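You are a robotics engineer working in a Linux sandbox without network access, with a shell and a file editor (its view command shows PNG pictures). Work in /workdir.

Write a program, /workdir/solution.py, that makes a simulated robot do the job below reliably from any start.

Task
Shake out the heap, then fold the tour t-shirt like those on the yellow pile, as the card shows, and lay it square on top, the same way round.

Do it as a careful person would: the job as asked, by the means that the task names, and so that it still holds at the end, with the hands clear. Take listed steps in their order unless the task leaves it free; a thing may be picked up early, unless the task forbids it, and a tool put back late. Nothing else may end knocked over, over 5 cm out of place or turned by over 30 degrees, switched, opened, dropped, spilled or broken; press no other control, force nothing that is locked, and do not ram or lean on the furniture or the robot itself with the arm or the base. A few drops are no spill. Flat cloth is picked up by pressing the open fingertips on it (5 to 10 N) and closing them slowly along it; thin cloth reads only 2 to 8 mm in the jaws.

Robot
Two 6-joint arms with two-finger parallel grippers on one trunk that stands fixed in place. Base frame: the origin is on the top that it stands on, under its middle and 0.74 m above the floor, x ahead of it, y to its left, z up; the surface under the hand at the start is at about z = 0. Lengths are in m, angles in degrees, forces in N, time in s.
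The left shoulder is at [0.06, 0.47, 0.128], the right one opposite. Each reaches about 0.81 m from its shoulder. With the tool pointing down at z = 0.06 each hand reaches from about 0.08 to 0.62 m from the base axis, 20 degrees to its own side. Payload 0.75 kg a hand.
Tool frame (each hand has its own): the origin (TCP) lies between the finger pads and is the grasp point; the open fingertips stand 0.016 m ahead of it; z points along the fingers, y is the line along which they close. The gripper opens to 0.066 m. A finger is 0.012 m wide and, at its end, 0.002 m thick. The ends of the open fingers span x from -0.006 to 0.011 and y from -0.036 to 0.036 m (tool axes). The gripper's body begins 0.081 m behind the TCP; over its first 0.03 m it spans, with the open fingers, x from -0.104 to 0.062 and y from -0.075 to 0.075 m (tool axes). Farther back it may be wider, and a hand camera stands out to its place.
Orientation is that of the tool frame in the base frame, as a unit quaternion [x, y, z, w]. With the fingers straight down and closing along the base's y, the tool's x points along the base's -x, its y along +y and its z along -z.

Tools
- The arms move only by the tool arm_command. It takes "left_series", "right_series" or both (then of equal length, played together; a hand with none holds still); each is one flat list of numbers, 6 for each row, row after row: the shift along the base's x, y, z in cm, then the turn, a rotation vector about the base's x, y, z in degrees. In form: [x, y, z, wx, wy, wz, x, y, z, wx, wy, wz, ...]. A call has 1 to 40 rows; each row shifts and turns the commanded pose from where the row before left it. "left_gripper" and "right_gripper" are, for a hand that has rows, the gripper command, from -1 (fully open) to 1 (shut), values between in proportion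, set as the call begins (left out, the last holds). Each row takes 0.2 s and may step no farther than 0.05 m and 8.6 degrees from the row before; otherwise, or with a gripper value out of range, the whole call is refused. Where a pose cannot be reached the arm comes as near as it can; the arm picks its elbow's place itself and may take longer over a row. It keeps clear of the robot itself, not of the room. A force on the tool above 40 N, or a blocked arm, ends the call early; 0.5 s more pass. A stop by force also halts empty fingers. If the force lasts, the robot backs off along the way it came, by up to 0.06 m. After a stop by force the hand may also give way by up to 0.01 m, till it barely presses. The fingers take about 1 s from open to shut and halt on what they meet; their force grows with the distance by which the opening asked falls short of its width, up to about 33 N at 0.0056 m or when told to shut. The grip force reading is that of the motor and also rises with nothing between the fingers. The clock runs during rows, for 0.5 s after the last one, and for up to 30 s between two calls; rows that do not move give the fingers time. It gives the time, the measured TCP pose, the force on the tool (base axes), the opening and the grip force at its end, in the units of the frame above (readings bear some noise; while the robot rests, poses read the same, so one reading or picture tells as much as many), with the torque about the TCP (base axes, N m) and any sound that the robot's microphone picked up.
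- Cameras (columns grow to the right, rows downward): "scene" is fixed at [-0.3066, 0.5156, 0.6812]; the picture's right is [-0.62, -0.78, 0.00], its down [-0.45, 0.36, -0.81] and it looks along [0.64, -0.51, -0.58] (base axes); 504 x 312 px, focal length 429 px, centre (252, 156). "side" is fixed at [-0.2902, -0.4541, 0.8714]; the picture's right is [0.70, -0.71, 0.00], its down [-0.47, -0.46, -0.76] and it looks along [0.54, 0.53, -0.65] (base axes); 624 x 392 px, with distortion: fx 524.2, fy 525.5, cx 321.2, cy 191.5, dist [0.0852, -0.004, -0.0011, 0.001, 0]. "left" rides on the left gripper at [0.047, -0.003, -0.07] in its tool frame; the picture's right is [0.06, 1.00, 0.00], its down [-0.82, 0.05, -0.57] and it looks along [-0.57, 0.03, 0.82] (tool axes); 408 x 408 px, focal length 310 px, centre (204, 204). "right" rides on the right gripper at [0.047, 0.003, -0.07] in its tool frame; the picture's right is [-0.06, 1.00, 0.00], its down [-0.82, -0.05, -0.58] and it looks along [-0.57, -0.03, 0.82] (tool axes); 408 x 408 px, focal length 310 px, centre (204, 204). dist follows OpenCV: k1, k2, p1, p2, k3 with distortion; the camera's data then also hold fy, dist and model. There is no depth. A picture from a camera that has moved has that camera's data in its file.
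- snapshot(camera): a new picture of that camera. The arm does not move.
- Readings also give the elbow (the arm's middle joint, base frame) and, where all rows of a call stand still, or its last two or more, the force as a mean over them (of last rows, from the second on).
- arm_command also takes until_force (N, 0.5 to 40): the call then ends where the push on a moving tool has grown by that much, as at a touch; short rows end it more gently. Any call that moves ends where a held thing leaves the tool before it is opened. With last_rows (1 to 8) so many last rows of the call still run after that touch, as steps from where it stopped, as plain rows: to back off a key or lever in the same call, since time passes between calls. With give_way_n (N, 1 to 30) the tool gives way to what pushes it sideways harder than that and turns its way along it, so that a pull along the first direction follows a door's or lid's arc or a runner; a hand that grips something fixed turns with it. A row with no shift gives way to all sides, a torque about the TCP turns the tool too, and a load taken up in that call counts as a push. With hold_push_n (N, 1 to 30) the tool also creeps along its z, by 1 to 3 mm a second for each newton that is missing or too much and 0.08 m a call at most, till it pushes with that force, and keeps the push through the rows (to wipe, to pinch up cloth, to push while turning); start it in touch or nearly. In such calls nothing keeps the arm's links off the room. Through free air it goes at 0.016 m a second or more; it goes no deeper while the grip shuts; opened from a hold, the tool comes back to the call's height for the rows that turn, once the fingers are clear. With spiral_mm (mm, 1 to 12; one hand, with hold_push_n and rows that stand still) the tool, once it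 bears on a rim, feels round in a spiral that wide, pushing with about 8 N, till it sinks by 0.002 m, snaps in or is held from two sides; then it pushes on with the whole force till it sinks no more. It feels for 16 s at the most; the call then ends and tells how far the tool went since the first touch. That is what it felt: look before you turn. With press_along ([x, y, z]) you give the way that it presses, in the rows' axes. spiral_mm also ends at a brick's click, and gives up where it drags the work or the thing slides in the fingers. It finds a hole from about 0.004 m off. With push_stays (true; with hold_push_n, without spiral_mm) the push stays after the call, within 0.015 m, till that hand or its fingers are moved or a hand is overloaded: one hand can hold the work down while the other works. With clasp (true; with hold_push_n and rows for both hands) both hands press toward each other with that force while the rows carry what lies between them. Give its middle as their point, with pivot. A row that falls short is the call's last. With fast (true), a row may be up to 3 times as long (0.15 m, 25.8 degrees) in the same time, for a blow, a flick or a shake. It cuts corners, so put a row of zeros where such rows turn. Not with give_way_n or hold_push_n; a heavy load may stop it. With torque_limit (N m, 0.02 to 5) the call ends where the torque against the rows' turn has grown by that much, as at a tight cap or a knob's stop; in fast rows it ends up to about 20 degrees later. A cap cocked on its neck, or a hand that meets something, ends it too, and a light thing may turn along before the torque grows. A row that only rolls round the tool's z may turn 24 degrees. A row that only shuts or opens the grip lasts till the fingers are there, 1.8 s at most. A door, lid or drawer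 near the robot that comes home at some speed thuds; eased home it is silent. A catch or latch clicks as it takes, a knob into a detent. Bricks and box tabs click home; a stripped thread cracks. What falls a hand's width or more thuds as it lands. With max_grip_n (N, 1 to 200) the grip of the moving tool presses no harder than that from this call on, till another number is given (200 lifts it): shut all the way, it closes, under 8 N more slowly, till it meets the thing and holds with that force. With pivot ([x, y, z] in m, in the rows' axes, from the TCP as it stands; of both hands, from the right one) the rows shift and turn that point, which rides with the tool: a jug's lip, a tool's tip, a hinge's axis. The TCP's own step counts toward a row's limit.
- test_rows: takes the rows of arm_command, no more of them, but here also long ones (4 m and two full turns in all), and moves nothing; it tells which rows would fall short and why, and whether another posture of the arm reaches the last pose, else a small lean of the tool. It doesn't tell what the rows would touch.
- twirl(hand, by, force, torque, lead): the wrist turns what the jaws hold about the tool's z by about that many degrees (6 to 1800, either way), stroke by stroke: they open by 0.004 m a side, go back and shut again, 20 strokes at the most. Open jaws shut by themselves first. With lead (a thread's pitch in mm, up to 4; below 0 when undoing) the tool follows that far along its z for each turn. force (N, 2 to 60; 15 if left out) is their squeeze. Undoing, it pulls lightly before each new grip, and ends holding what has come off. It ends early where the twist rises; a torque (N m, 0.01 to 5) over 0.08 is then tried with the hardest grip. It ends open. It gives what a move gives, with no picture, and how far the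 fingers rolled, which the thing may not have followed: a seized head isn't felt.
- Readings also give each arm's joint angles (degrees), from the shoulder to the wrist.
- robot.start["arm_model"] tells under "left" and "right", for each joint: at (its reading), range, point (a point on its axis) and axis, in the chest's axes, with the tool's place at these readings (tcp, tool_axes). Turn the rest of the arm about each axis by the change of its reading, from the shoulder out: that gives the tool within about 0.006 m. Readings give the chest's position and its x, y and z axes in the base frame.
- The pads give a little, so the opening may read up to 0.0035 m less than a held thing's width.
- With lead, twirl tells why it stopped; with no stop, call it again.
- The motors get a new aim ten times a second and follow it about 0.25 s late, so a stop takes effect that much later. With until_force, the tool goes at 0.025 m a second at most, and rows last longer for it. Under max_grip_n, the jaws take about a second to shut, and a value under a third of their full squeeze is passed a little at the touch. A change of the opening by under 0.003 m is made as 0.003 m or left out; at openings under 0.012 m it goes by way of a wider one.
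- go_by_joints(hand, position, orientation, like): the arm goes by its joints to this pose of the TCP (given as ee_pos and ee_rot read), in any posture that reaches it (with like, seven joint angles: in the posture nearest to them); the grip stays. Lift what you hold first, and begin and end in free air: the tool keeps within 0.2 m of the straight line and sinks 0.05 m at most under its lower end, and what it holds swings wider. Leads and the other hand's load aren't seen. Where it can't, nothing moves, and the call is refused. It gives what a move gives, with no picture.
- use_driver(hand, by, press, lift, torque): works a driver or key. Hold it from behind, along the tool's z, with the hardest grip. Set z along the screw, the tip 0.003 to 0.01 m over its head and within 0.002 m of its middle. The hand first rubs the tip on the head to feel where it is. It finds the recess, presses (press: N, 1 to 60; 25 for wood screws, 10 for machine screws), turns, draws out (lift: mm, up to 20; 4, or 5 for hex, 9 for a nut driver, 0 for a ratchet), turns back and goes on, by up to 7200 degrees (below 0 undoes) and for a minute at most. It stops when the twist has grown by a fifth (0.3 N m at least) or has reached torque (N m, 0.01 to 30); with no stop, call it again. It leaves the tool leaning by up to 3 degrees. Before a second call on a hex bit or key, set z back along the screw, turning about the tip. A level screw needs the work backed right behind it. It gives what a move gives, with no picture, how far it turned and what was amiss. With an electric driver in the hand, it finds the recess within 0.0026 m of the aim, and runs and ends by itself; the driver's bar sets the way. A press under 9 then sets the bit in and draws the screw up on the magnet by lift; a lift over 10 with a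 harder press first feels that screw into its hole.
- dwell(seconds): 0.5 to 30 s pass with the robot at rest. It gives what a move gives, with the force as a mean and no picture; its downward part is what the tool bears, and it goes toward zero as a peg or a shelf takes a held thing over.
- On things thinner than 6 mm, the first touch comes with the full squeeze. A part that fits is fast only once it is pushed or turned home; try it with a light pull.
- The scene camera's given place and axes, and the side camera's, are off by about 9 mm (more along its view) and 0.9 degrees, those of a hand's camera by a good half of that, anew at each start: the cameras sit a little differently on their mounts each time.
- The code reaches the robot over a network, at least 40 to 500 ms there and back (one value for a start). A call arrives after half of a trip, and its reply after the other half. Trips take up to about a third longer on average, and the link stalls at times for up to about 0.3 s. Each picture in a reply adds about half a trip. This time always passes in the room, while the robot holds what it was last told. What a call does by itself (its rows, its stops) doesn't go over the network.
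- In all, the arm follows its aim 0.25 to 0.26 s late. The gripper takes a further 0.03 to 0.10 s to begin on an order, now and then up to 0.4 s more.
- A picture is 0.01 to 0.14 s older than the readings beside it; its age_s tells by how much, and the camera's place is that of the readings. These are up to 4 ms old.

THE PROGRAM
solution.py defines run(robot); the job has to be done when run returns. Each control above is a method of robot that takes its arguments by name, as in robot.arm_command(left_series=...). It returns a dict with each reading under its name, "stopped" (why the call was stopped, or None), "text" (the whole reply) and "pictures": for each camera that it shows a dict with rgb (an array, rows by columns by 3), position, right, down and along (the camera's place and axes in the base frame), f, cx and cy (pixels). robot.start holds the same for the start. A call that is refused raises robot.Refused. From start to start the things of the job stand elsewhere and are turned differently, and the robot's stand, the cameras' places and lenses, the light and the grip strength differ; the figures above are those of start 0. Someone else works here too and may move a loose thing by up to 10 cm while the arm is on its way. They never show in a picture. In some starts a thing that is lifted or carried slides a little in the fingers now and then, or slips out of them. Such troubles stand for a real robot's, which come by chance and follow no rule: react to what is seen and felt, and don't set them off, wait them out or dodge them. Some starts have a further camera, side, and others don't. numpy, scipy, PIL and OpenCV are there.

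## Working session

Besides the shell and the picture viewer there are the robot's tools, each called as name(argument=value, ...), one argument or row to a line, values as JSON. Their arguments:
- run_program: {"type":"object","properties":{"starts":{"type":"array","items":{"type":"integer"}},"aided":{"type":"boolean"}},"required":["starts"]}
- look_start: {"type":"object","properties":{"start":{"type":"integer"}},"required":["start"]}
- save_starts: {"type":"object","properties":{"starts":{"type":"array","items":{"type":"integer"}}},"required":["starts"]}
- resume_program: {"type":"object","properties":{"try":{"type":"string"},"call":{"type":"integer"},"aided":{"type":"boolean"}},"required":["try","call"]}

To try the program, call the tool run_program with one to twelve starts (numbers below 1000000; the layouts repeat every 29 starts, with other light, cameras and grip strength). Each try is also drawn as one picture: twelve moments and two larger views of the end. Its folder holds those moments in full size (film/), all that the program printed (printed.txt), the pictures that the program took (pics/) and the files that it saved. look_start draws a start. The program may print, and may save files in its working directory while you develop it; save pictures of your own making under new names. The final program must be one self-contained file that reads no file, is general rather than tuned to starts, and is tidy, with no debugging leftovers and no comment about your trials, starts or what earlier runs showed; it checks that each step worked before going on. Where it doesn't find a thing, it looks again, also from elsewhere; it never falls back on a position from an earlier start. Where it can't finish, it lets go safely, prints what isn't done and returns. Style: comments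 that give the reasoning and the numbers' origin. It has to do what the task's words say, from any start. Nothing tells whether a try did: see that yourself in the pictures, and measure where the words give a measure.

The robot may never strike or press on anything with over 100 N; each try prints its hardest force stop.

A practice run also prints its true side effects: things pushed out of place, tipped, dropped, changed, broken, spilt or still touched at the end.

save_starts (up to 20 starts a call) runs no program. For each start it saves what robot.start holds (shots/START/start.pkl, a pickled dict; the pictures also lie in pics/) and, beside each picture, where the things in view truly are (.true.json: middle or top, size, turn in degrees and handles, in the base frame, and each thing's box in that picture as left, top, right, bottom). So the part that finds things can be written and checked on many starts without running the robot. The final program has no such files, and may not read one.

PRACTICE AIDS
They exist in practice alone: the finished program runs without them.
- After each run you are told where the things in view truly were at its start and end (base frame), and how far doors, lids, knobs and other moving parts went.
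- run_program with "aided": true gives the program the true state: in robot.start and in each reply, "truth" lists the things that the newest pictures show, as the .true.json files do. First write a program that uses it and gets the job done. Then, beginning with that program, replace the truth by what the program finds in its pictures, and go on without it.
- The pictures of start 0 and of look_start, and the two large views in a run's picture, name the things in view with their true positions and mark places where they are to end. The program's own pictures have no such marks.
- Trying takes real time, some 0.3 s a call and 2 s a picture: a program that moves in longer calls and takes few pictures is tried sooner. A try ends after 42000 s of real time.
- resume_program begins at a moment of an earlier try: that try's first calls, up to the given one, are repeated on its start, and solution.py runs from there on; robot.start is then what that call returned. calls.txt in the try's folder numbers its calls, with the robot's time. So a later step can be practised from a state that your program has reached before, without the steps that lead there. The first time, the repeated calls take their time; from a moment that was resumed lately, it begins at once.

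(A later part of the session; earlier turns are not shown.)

View /workdir/view/scenes0.jpg

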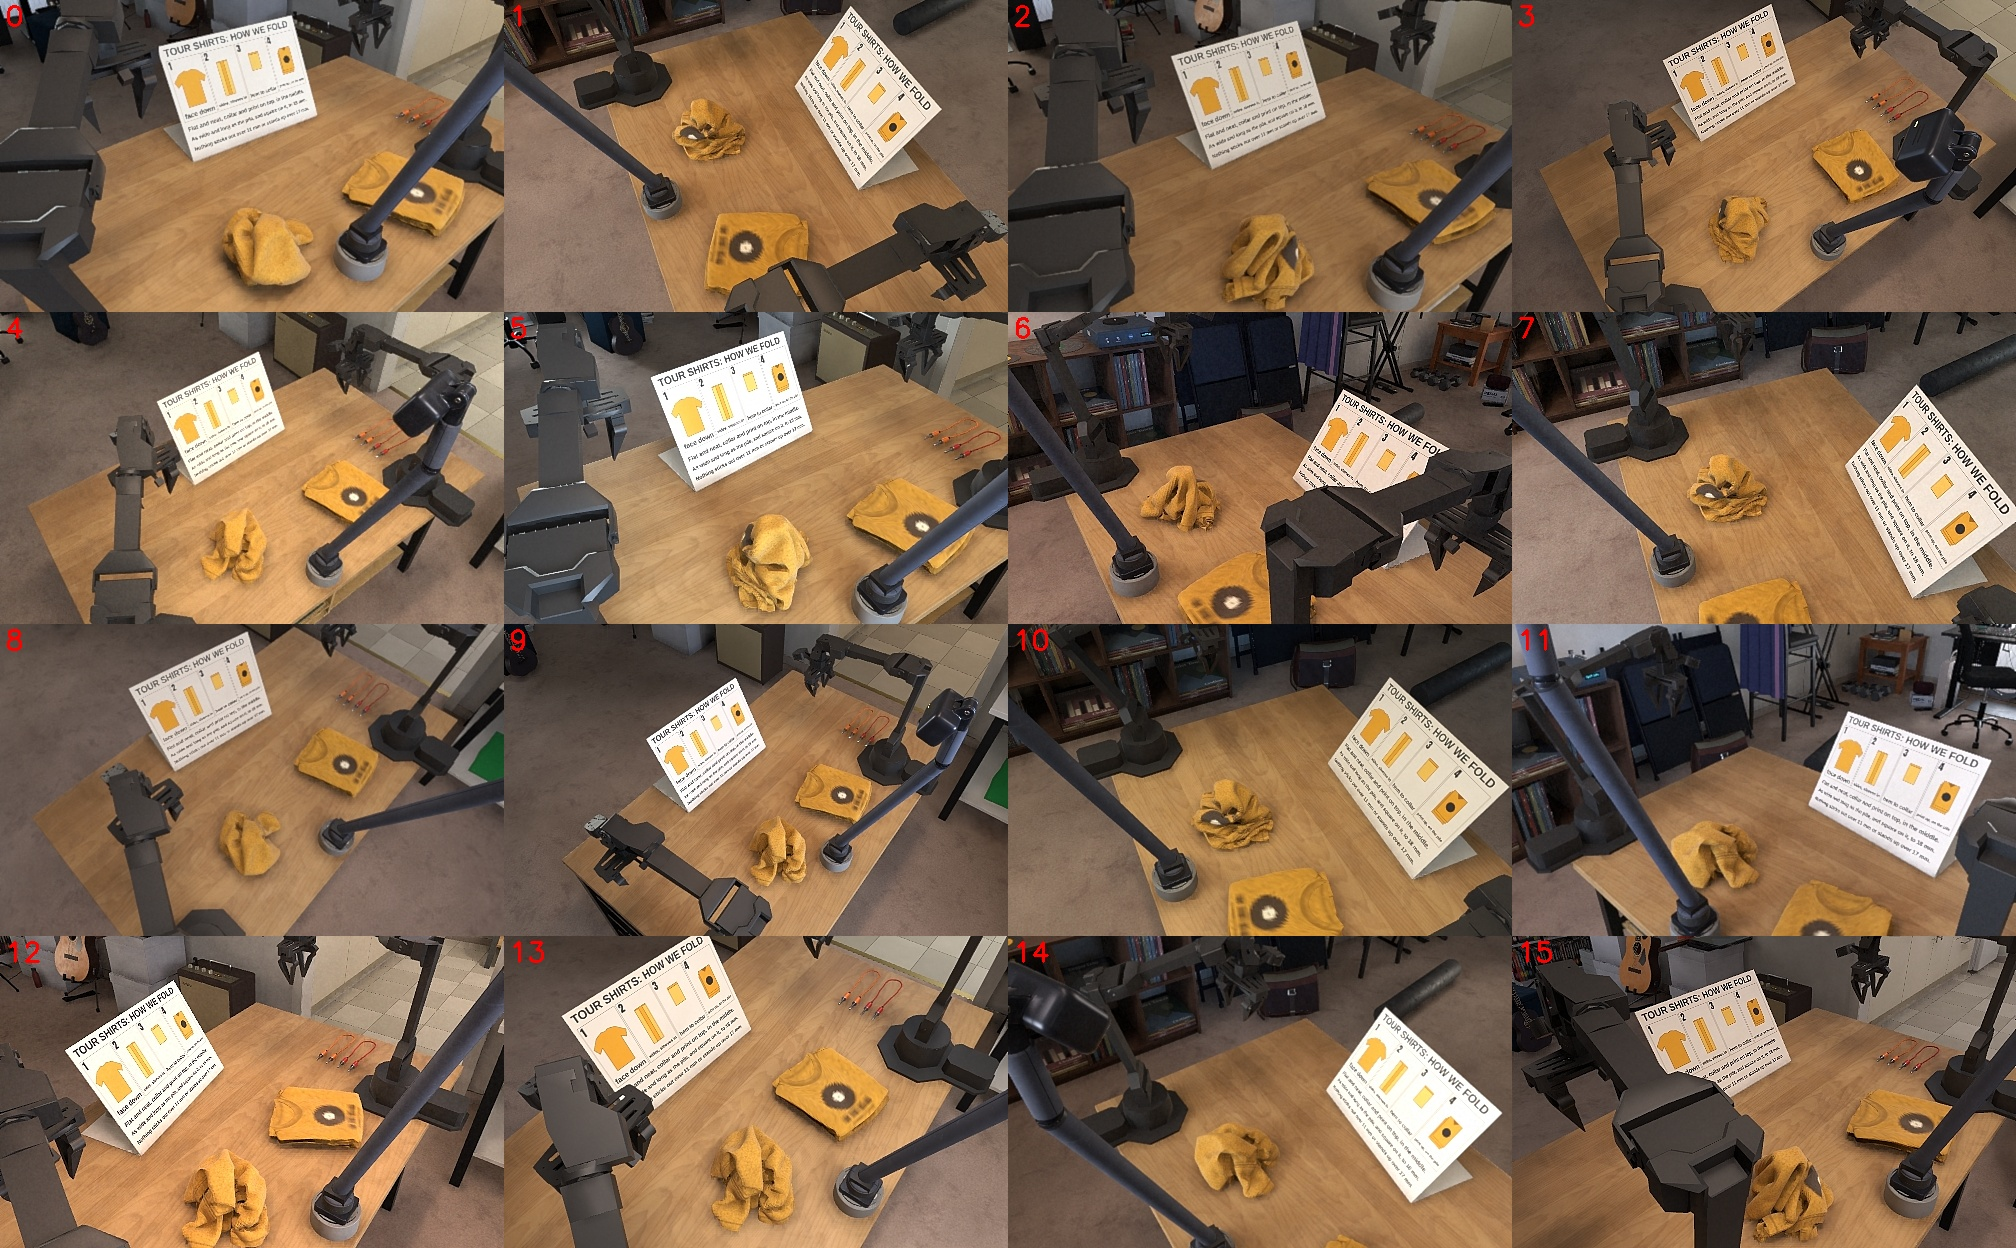

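View /workdir/view/scenes1.jpg

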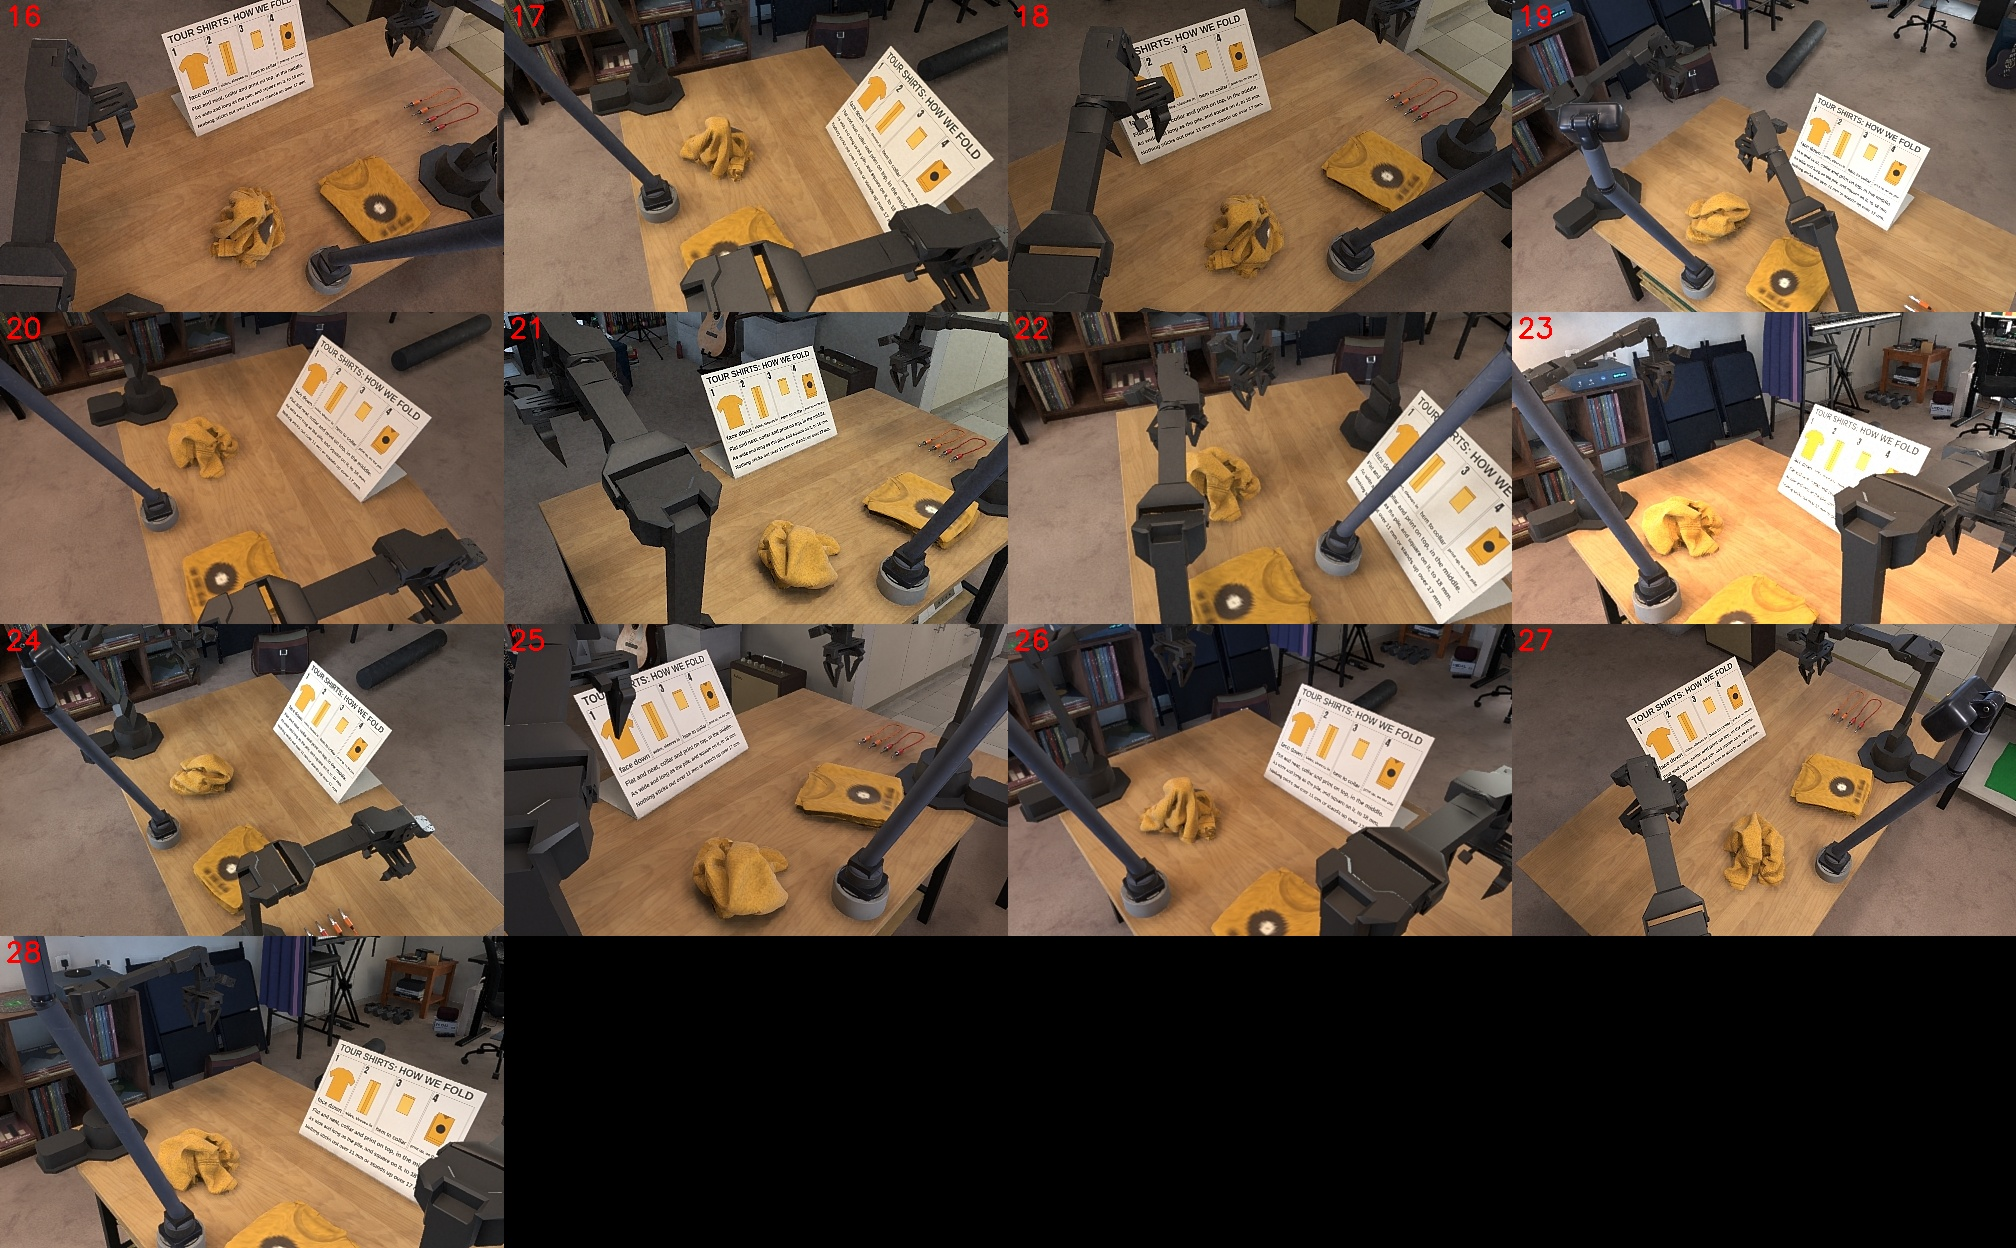

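```bash
cd /workdir; cat > dev/crop.py <<'E'
import pickle, numpy as np, cv2
def g(s,c): return pickle.load(open(f'shots/{s}/start.pkl','rb'))['pictures'][c]['rgb'][:,:,::-1]
a=cv2.resize(g(25,'scene')[15:205,55:265],None,fx=4,fy=4,interpolation=cv2.INTER_CUBIC)
b=cv2.resize(g(28,'scene')[90:280,290:500],None,fx=4,fy=4,interpolation=cv2.INTER_CUBIC)
c=cv2.resize(g(13,'scene')[95:285,195:405],None,fx=4,fy=4,interpolation=cv2.INTER_CUBIC)
d=cv2.resize(g(12,'scene')[122:312,170:380],None,fx=4,fy=4,interpolation=cv2.INTER_CUBIC)
cv2.imwrite('view/card.jpg',np.vstack([np.hstack([a,b]),np.hstack([c,d])]))
E
python3 dev/crop.py
```

```text
(no output)
```

View /workdir/view/card.jpg

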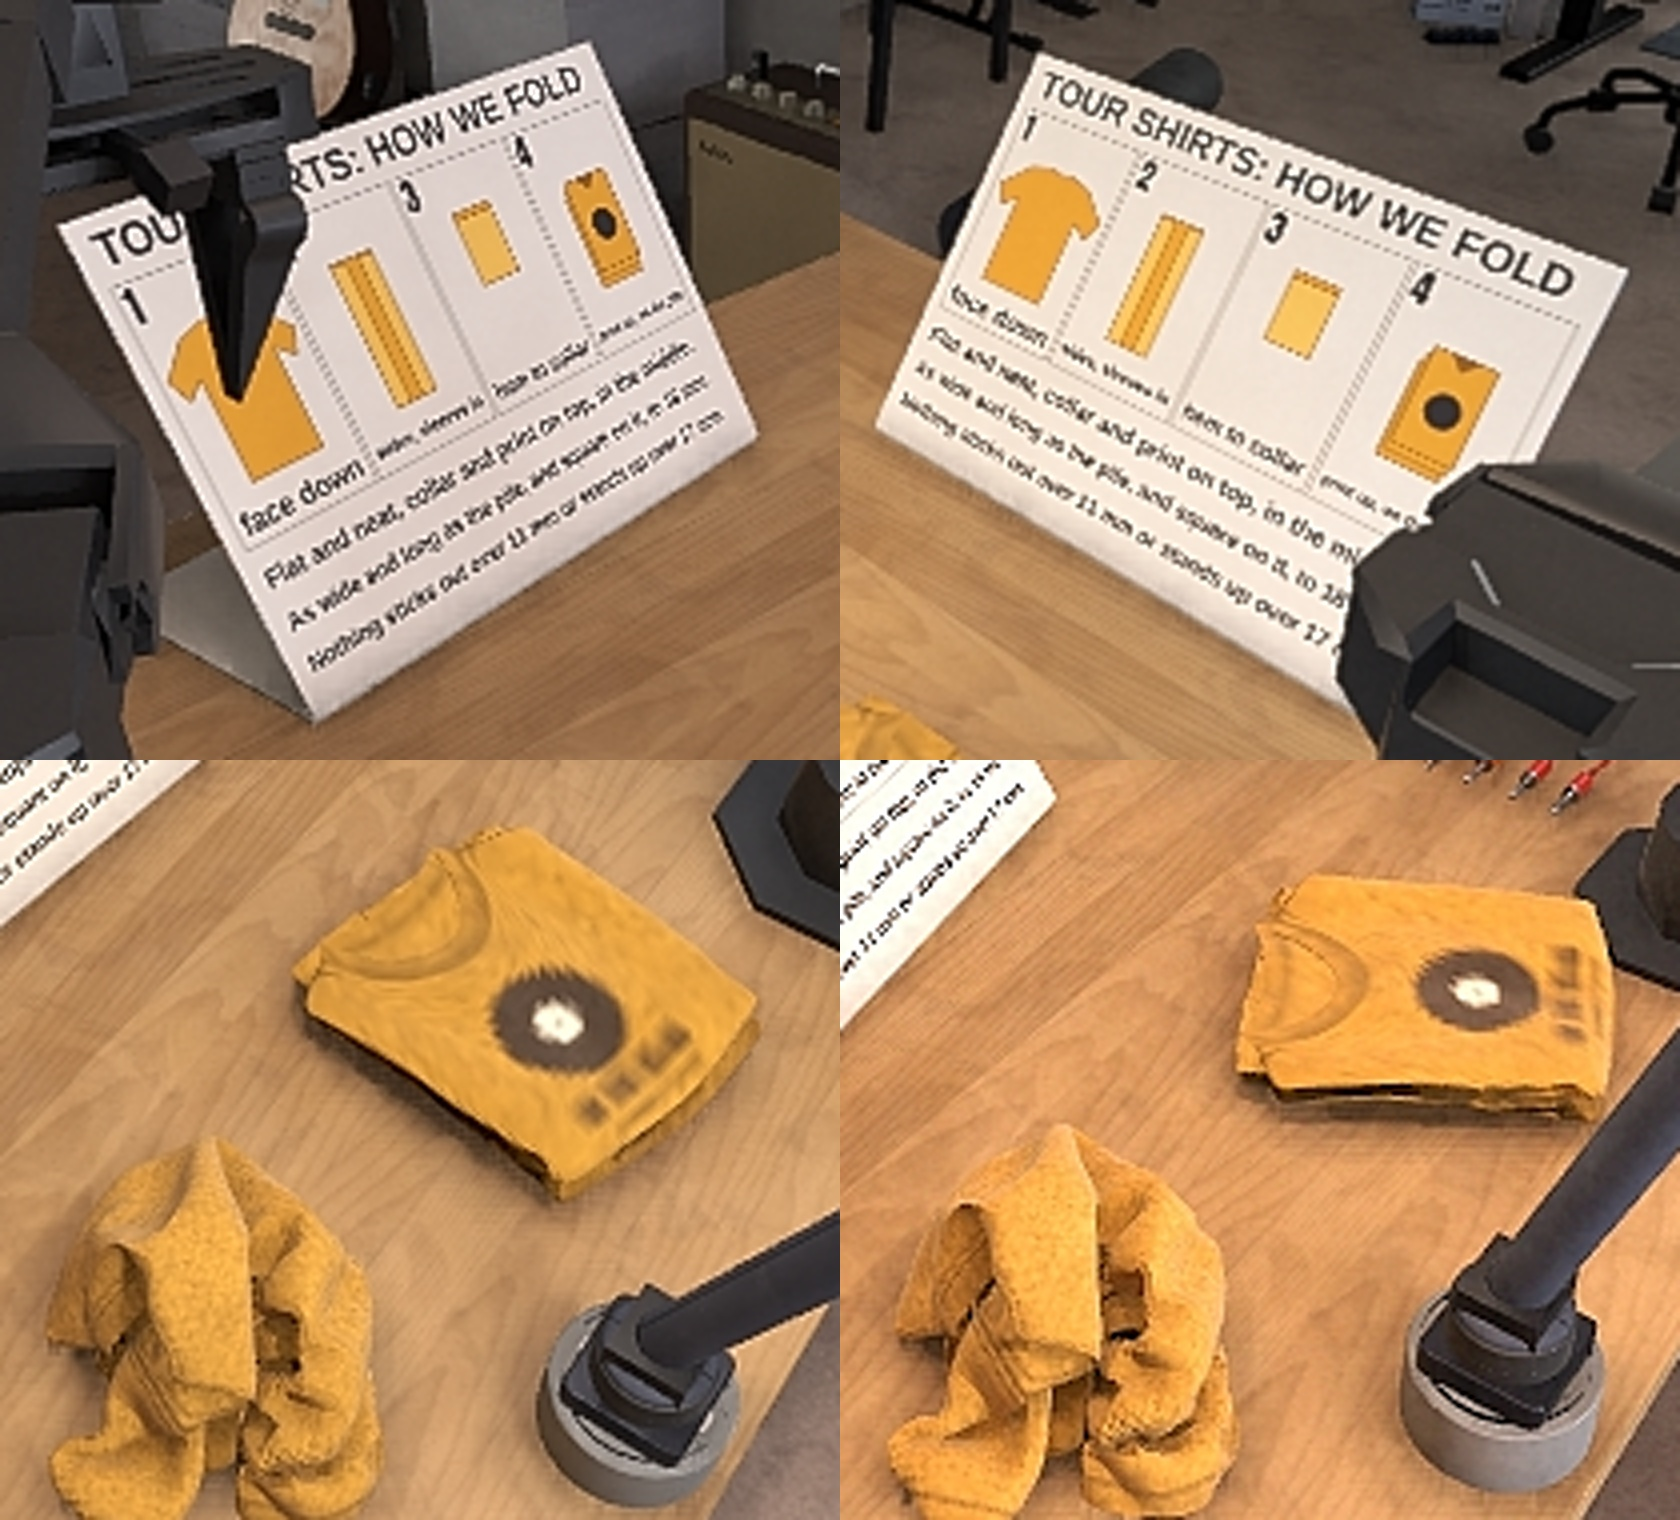

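look_start(
  start=22,
)

```text
time_s: 0.0
left_ee_pos: [0.3467, 0.0669, 0.2369]
left_ee_rot: [0.004, 1.0, 0.01, -0.007]
left_force: [-0.6, -0.4, -0.2]
left_moment: [-0.02, -0.01, 0.02]
left_width: 0.066
left_gripper_force: 0.1
left_joint angles: [54.6, 32.8, 0.0, 40.0, 0.0, 108.5, 54.2]
left_elbow: [0.1832, 0.297, 0.3481]
right_ee_pos: [0.3088, -0.1717, 0.2385]
right_ee_rot: [-0.003, 1.0, -0.008, -0.006]
right_force: [0.2, 0.1, 0.5]
right_moment: [0.04, 0.06, 0.01]
right_width: 0.066
right_gripper_force: 0.1
right_joint angles: [50.2, 6.5, 0.0, 79.9, 0.0, 94.8, 49.8]
right_elbow: [0.1199, -0.398, 0.4191]
chest position: [-0.0001, -0.0001, 0.1279]
chest axes: [[1.0, 0.0, 0.0], [0.0, 1.0, 0.0], [0.0, 0.0, 1.0]]
pictures: runs/003_start22/pics/000_scene.png, runs/003_start22/pics/000_right.png, runs/003_start22/pics/000_left.png, runs/003_start22/pics/000_side.png
```

```bash
cd /workdir
cat > dev/top.py <<'E'
import pickle, numpy as np, cv2, json
def proj(c,P):
    d=P-np.array(c['position']); x=d@np.array(c['right']); y=d@np.array(c['down']); z=d@np.array(c['along'])
    x=x/z;y=y/z
    if 'dist' in c:
        k1,k2,p1,p2,k3=c['dist']; r=np.minimum(x*x+y*y,3); g=1+k1*r+k2*r*r
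        x,y=x*g+2*p1*x*y+p2*(r+2*x*x),y*g+p1*(r+2*y*y)+2*p2*x*y
    return np.where(z>0,c['cx']+c['f']*x,-99),np.where(z>0,c['cy']+c.get('fy',c['f'])*y,-99)
def top(c,res=0.005,x0=-0.3,x1=0.8,y0=-0.8,y1=0.8,z=0):
    X,Y=np.meshgrid(np.arange(x1,x0,-res),np.arange(y1,y0,-res),indexing='ij')
    u,v=proj(c,np.dstack([X,Y,X*0+z]))
    return cv2.remap(np.ascontiguousarray(c['rgb'][:,:,::-1]),u.astype('f4'),v.astype('f4'),cv2.INTER_LINEAR)
if __name__=='__main__':
    ims=[]
    for s in [0,1,2,3,5,6,9,11,14,19,21,22]:
        d=pickle.load(open(f'shots/{s}/start.pkl','rb'))
        for c in ('scene','side'):
            im=top(d['pictures'][c]); cv2.putText(im,f'{s} {c}',(5,15),0,0.5,(0,0,255),1); ims.append(im)
    cv2.imwrite('view/tops.jpg',np.vstack([np.hstack(ims[i*6:i*6+6]) for i in range(4)]))
    print([s for s in range(29) if 'side' not in pickle.load(open(f'shots/{s}/start.pkl','rb'))['pictures']])
E
python3 dev/top.py
```

```text
[]
```

View /workdir/view/tops.jpg

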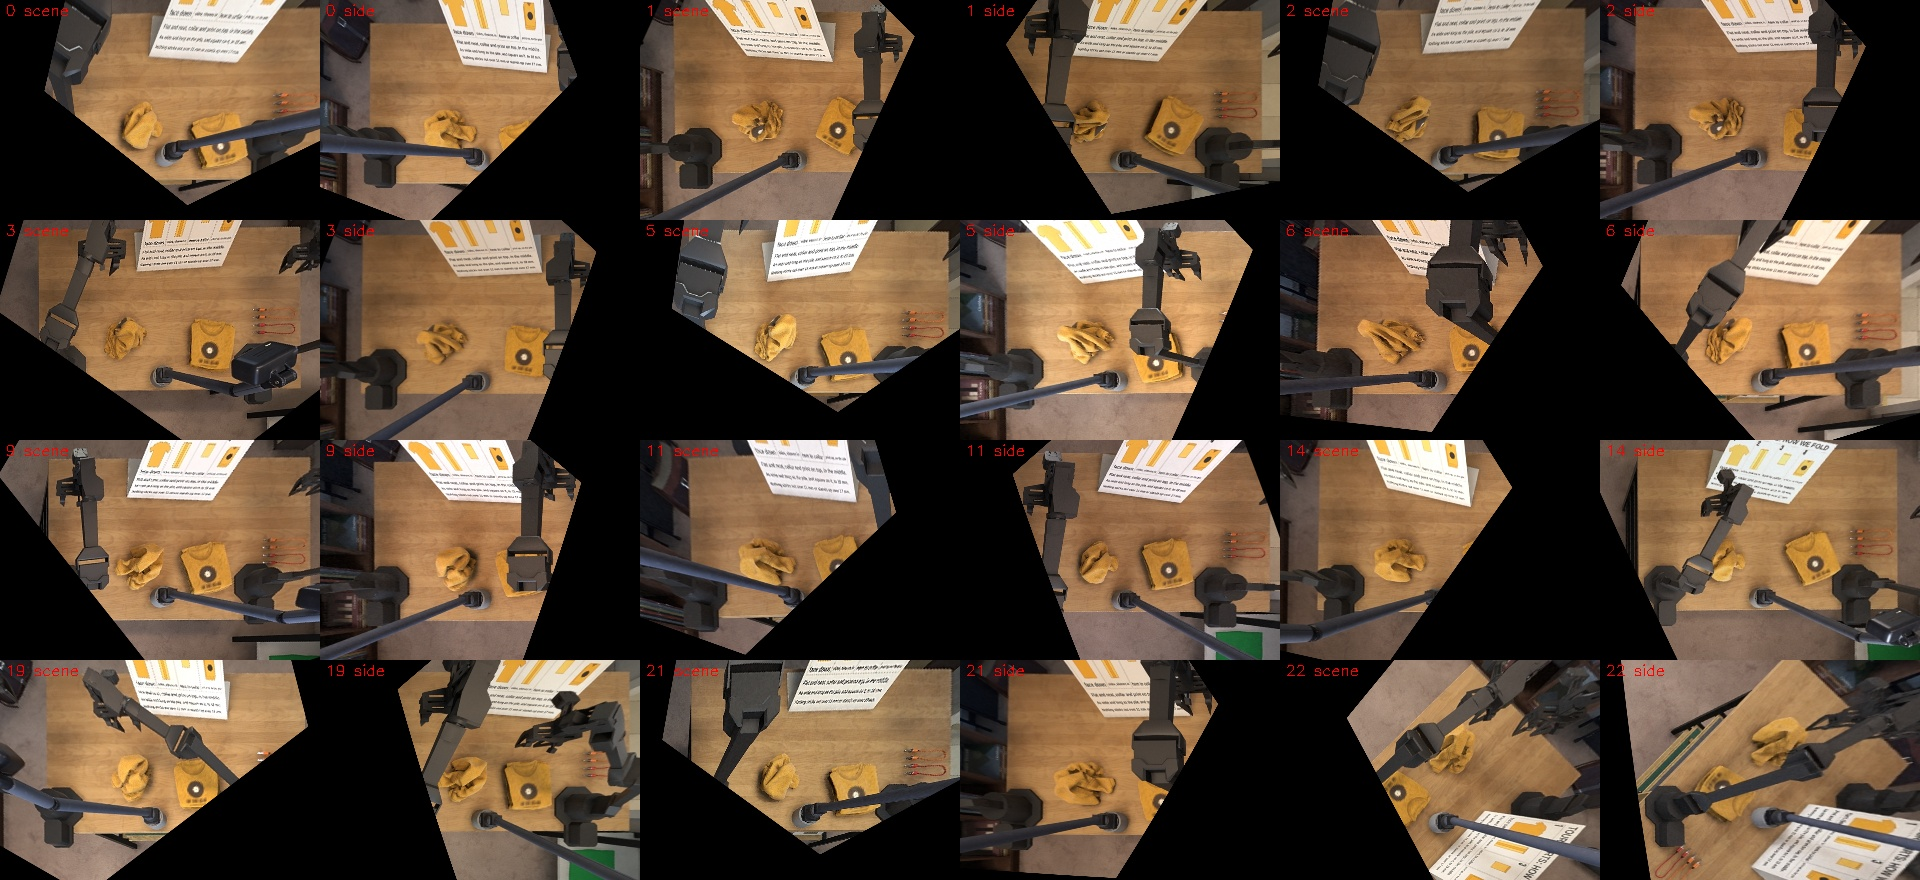

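View /workdir/runs/003_start22/pics/000_side.png

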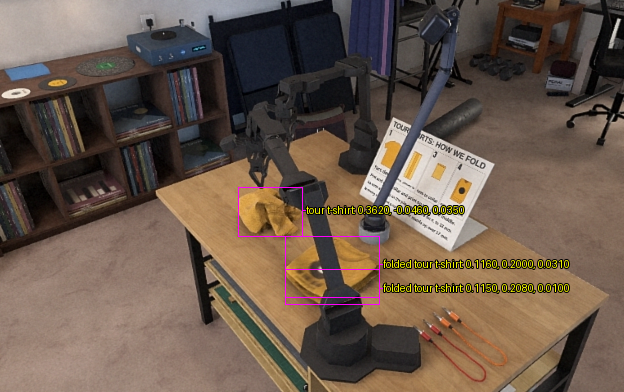

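```bash
cd /workdir
cat > solution.py <<'E'
import numpy as np, time
from scipy.spatial.transform import Rotation as Rot
def run(robot):
    st={'r':robot.start}
    cmd={h:[np.array(robot.start[h+'_ee_pos']),Rot.from_quat(robot.start[h+'_ee_rot'])] for h in ('left','right')}
    def rep(r,tag):
        st['r']=r
        print(tag,'wall',round(time.time()%10000,1),'t',r['time_s'],r['stopped'],list(r['pictures']),'L',r['left_ee_pos'],r['left_force'],r['left_width'],r['left_gripper_force'],'R',r['right_ee_pos'])
        for t in r.get('truth') or []:
            if t['name']=='tour t-shirt': print('   ',t)
    def move(h,p,R=None,g=None,step=0.04,**kw):
        p=np.array(p); R=cmd[h][1] if R is None else R
        d=p-cmd[h][0]; w=(R*cmd[h][1].inv()).as_rotvec(degrees=True)
        n=int(max(1,np.ceil(np.linalg.norm(d)/step),np.ceil(np.linalg.norm(w)/8)))
        a={h+'_series':(list(d*100/n)+list(w/n))*n}
        if g is not None: a[h+'_gripper']=g
        r=robot.arm_command(**a,**kw); cmd[h]=[p,R]; rep(r,f'move {h} {p}')
        return r
    def snap(c): rep(robot.snapshot(camera=c),'snap '+c)
    D=Rot.from_quat([0,1,0,0])
    rep(robot.start,'start')
    c=[t for t in robot.start['truth'] if t['name']=='tour t-shirt'][0]['centre']
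    R=Rot.from_euler('z',-65,degrees=True)*D
    r=move('left',[c[0],c[1],0.25],R); print(r['text'])
    snap('left')
    move('left',[c[0],c[1],0.06])
    move('left',[c[0],c[1],0.06],g=1)
    R2=Rot.from_euler('z',-60,degrees=True)*Rot.from_euler('y',-70,degrees=True)*D
    move('left',[0.25,0.1,0.6],R2)
    snap('scene');snap('side');snap('left')
    R3=Rot.from_euler('z',75,degrees=True)*Rot.from_euler('y',-55,degrees=True)*D
    print(robot.test_rows(right_series=[-20,20,10,0,0,0])['text'])
    move('right',[0.16,-0.2,0.3],R3)
    snap('right')
E
```

```text
(no output)
```

run_program(
  starts=[3],
  aided=true,
)

```text
start 3: the program crashed; ended at 3 s after 2 calls; force stops 0; side effects: none; picture: runs/004_start3/film.png
truly, at the start (base frame, m): tour t-shirt middle [0.194, 0.177, 0.036], its own corners (two of the hem, then the upper outer ends) [[0.121, 0.181, 0.003], [0.206, 0.198, 0.02], [0.21, 0.076, 0.001], [0.14, 0.254, 0.001]], the middle of its top edge [0.287, 0.129, 0.003], 17% lying open; orange patch plug middle [0.328, -0.489, 0.007], turned 11.0 degrees; orange patch plug middle [0.292, -0.489, 0.007], turned 172.0 degrees; red patch plug middle [0.253, -0.489, 0.007], turned 8.0 degrees; orange patch lead middle [0.31, -0.6, 0.003]; red patch plug middle [0.217, -0.489, 0.007], turned 155.0 degrees; red patch lead middle [0.235, -0.6, 0.003]; folded tour t-shirt middle [0.153, -0.239, 0.031], turned -97.0 degrees; folded tour t-shirt middle [0.147, -0.244, 0.01], turned -99.0 degrees
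truly, at the end (base frame, m): tour t-shirt middle [0.194, 0.177, 0.036], its own corners (two of the hem, then the upper outer ends) [[0.121, 0.181, 0.003], [0.206, 0.198, 0.02], [0.21, 0.076, 0.001], [0.14, 0.254, 0.001]], the middle of its top edge [0.287, 0.129, 0.003], 17% lying open; orange patch plug middle [0.328, -0.489, 0.007], turned 11.0 degrees; orange patch plug middle [0.292, -0.489, 0.007], turned 172.0 degrees; red patch plug middle [0.253, -0.489, 0.007], turned 8.0 degrees; orange patch lead middle [0.31, -0.6, 0.003]; red patch plug middle [0.217, -0.489, 0.007], turned 155.0 degrees; red patch lead middle [0.235, -0.6, 0.003]; folded tour t-shirt middle [0.153, -0.239, 0.031], turned -97.0 degrees; folded tour t-shirt middle [0.147, -0.244, 0.01], turned -99.0 degrees
start wall 4653.2 t 0.0 None ['scene', 'right', 'left', 'side'] L [0.3036, 0.327, 0.3503] [0.2, -0.5, 0.9] 0.0661 0.0 R [0.395, -0.4699, 0.2022]
    {'name': 'tour t-shirt', 'centre': [0.194, 0.177, 0.036], 'corners': [[0.292, 0.147, 0.002], [0.131, 0.277, 0.01], [0.088, 0.202, 0.012], [0.204, 0.063, 0.005]], 'top_z': 0.132, 'own_corners': [[0.121, 0.181, 0.003], [0.206, 0.198, 0.02], [0.21, 0.076, 0.001], [0.14, 0.254, 0.001]], 'lies_open': 0.17, 'neck': [0.287, 0.129, 0.003]}
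move left [0.194 0.177 0.25 ] wall 4658.4 t 2.5 None [] L [0.1913, 0.1782, 0.2524] [0.0, 0.1, 2.1] 0.0661 0.1 R [0.395, -0.47, 0.2022]
    {'name': 'tour t-shirt', 'centre': [0.194, 0.177, 0.036], 'corners': [[0.292, 0.147, 0.002], [0.131, 0.277, 0.01], [0.088, 0.202, 0.012], [0.204, 0.063, 0.005]], 'top_z': 0.132, 'own_corners': [[0.121, 0.181, 0.003], [0.206, 0.198, 0.02], [0.21, 0.076, 0.001], [0.14, 0.254, 0.001]], 'lies_open': 0.17, 'neck': [0.287, 0.129, 0.003]}
time_s: 2.5
left_ee_pos: [0.1913, 0.1782, 0.2524]
left_ee_rot: [0.53, 0.848, -0.005, 0.001]
left_force: [0.0, 0.1, 2.1]
left_moment: [0.05, 0.01, 0.08]
left_width: 0.0661
left_gripper_force: 0.1
left_joint angles: [65.5, -7.6, 0.0, 94.0, 0.5, 93.3, 1.4]
left_elbow: [0.068, 0.4519, 0.4326]
right_ee_pos: [0.395, -0.47, 0.2022]
right_ee_rot: [-0.003, 1.0, -0.001, -0.01]
right_force: [-0.6, 0.3, 0.9]
right_moment: [0.03, 0.04, 0.04]
right_width: 0.0661
right_gripper_force: 0.0
right_joint angles: [0.1, -3.6, 0.0, 99.2, -0.1, 85.5, -0.3]
right_elbow: [0.0999, -0.4701, 0.4311]
left joints allow a turn about the tool's z of: [170.0, -170.0]
chest position: [0.0001, 0.0001, 0.1281]
chest axes: [[1.0, 0.0, 0.0], [0.0, 1.0, 0.0], [0.0, 0.0, 1.0]]
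Traceback (most recent call last):
  File "solution.py", line 25, in run
    snap('left')
    ~~~~^^^^^^^^
  File "solution.py", line 19, in snap
    def snap(c): rep(robot.snapshot(camera=c),'snap '+c)
                 ~~~^^^^^^^^^^^^^^^^^^^^^^^^^^^^^^^^^^^^
  File "solution.py", line 8, in rep
    print(tag,'wall',round(time.time()%10000,1),'t',r['time_s'],r['stopped'],list(r['pictures']),'L',r['left_ee_pos'],r['left_force'],r['left_width'],r['left_gripper_force'],'R',r['right_ee_pos'])
                                                    ~^^^^^^^^^^
KeyError: 'time_s'
```

```bash
cd /workdir; python3 - <<'E'
s=open('solution.py').read()
s=s.replace("def snap(c): rep(robot.snapshot(camera=c),'snap '+c)","""def snap(c):
        r=robot.snapshot(camera=c); print('snap',c,round(time.time()%10000,1),list(r),[t for t in r['truth'] if t['name']=='tour t-shirt'])""")
s=s.replace("; print(r['text'])","").replace("""        for t in r.get('truth') or []:
            if t['name']=='tour t-shirt': print('   ',t)
""","")
open('solution.py','w').write(s)
E
```

```text
(no output)
```

run_program(
  starts=[3],
  aided=true,
)

```text
start 3: the program ran to its end; ended at 15 s after 11 calls; force stops 0; side effects: tour tee is still touched; picture: runs/005_start3/film.png
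truly, at the start (base frame, m): tour t-shirt middle [0.194, 0.177, 0.036], its own corners (two of the hem, then the upper outer ends) [[0.121, 0.181, 0.003], [0.206, 0.198, 0.02], [0.21, 0.076, 0.001], [0.14, 0.254, 0.001]], the middle of its top edge [0.287, 0.129, 0.003], 17% lying open; orange patch plug middle [0.328, -0.489, 0.007], turned 11.0 degrees; orange patch plug middle [0.292, -0.489, 0.007], turned 172.0 degrees; red patch plug middle [0.253, -0.489, 0.007], turned 8.0 degrees; orange patch lead middle [0.31, -0.6, 0.003]; red patch plug middle [0.217, -0.489, 0.007], turned 155.0 degrees; red patch lead middle [0.235, -0.6, 0.003]; folded tour t-shirt middle [0.153, -0.239, 0.031], turned -97.0 degrees; folded tour t-shirt middle [0.147, -0.244, 0.01], turned -99.0 degrees
truly, at the end (base frame, m): tour t-shirt middle [0.258, 0.065, 0.5], its own corners (two of the hem, then the upper outer ends) [[0.2, 0.022, 0.433], [0.26, 0.064, 0.491], [0.328, -0.005, 0.433], [0.179, 0.078, 0.311]], the middle of its top edge [0.32, 0.009, 0.415], 11% lying open; folded tour t-shirt middle [0.153, -0.239, 0.031], turned -97.0 degrees; folded tour t-shirt middle [0.147, -0.244, 0.01], turned -99.0 degrees; orange patch plug middle [0.292, -0.489, 0.007], turned 172.0 degrees; orange patch plug middle [0.328, -0.489, 0.007], turned 11.0 degrees
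4, 0.177, 0.036], 'corners': [[0.292, 0.147, 0.002], [0.131, 0.277, 0.01], [0.088, 0.202, 0.012], [0.204, 0.063, 0.005]], 'top_z': 0.132, 'own_corners': [[0.121, 0.181, 0.003], [0.206, 0.198, 0.02], [0.21, 0.076, 0.001], [0.14, 0.254, 0.001]], 'lies_open': 0.17, 'neck': [0.287, 0.129, 0.003]}]
move left [0.194 0.177 0.06 ] wall 5177.7 t 4.5 None [] L [0.1931, 0.1779, 0.0636] [0.5, -0.4, 3.4] 0.0661 0.0 R [0.395, -0.47, 0.2022]
move left [0.194 0.177 0.06 ] wall 5342.4 t 6.8 None [] L [0.1922, 0.1788, 0.0603] [-0.7, 0.6, 1.0] 0.0059 17.3 R [0.3949, -0.47, 0.2022]
move left [0.25 0.1  0.6 ] wall 5553.9 t 10.3 None [] L [0.2482, 0.0944, 0.5939] [-2.2, 2.5, -7.5] 0.0054 27.9 R [0.3949, -0.4699, 0.2022]
snap scene 5567.8 ['stopped', 'text', 'taken', 'truth', 'pictures'] [{'name': 'tour t-shirt', 'centre': [0.257, 0.065, 0.499], 'corners': [[0.339, -0.003, 0.439], [0.284, 0.129, 0.466], [0.153, 0.052, 0.398], [0.194, 0.009, 0.456]], 'top_z': 0.634, 'own_corners': [[0.195, 0.027, 0.432], [0.259, 0.065, 0.49], [0.327, -0.003, 0.431], [0.18, 0.074, 0.31]], 'lies_open': 0.11, 'neck': [0.319, 0.011, 0.414]}]
snap side 5588.6 ['stopped', 'text', 'taken', 'truth', 'pictures'] [{'name': 'tour t-shirt', 'centre': [0.259, 0.065, 0.501], 'corners': [[0.342, -0.005, 0.443], [0.288, 0.126, 0.466], [0.149, 0.062, 0.399], [0.263, -0.021, 0.549]], 'top_z': 0.635, 'own_corners': [[0.201, 0.022, 0.433], [0.261, 0.064, 0.491], [0.33, -0.005, 0.435], [0.179, 0.082, 0.311]], 'lies_open': 0.11, 'neck': [0.322, 0.008, 0.417]}]
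snap left 5606.2 ['stopped', 'text', 'taken', 'truth', 'pictures'] [{'name': 'tour t-shirt', 'centre': [0.257, 0.065, 0.501], 'corners': [[0.339, -0.005, 0.441], [0.285, 0.128, 0.466], [0.149, 0.055, 0.4], [0.263, -0.02, 0.548]], 'top_z': 0.635, 'own_corners': [[0.198, 0.022, 0.434], [0.259, 0.064, 0.491], [0.327, -0.006, 0.433], [0.176, 0.076, 0.312]], 'lies_open': 0.11, 'neck': [0.318, 0.009, 0.415]}]
every row is in reach
move right [ 0.16 -0.2   0.3 ] wall 5793.5 t 14.8 None [] L [0.2494, 0.0948, 0.5958] [0.6, 0.3, 0.3] 0.0054 27.8 R [0.1597, -0.2035, 0.3027]
snap right 5803.0 ['stopped', 'text', 'taken', 'truth', 'pictures'] [{'name': 'tour t-shirt', 'centre': [0.258, 0.065, 0.5], 'corners': [[0.341, -0.004, 0.441], [0.286, 0.127, 0.466], [0.151, 0.057, 0.399], [0.198, 0.005, 0.458]], 'top_z': 0.635, 'own_corners': [[0.199, 0.022, 0.433], [0.26, 0.064, 0.491], [0.328, -0.005, 0.433], [0.179, 0.078, 0.311]], 'lies_open': 0.11, 'neck': [0.32, 0.009, 0.415]}]
```

```bash
ls -R /workdir/runs/005*; cat /workdir/runs/005*/calls.txt | cut -c1-200
```

```text
/workdir/runs/005_start3:
calls.txt
film
film.png
pics
printed.txt
solution.py

/workdir/runs/005_start3/film:
00_0s.png
01_0s.png
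02_7s.png
03_7s.png
04_7s.png
05_7s.png
06_11s.png
07_11s.png
08_11s.png
09_11s.png
10_15s.png
11_15s.png

/workdir/runs/005_start3/pics:
000_left.json
000_left.png
000_right.json
000_right.png
000_scene.json
000_scene.png
000_side.json
000_side.png
002_left.json
002_left.png
007_scene.json
007_scene.png
008_side.json
008_side.png
009_left.json
009_left.png
012_right.json
012_right.png
1 2.5 s arm_command
2 2.7 s snapshot
3 4.5 s arm_command
4 6.8 s arm_command
5 10.3 s arm_command
6 10.6 s snapshot
7 10.9 s snapshot
8 11.2 s snapshot
9 11.5 s test_rows
10 14.8 s arm_command
11 14.9 s snapshot
```

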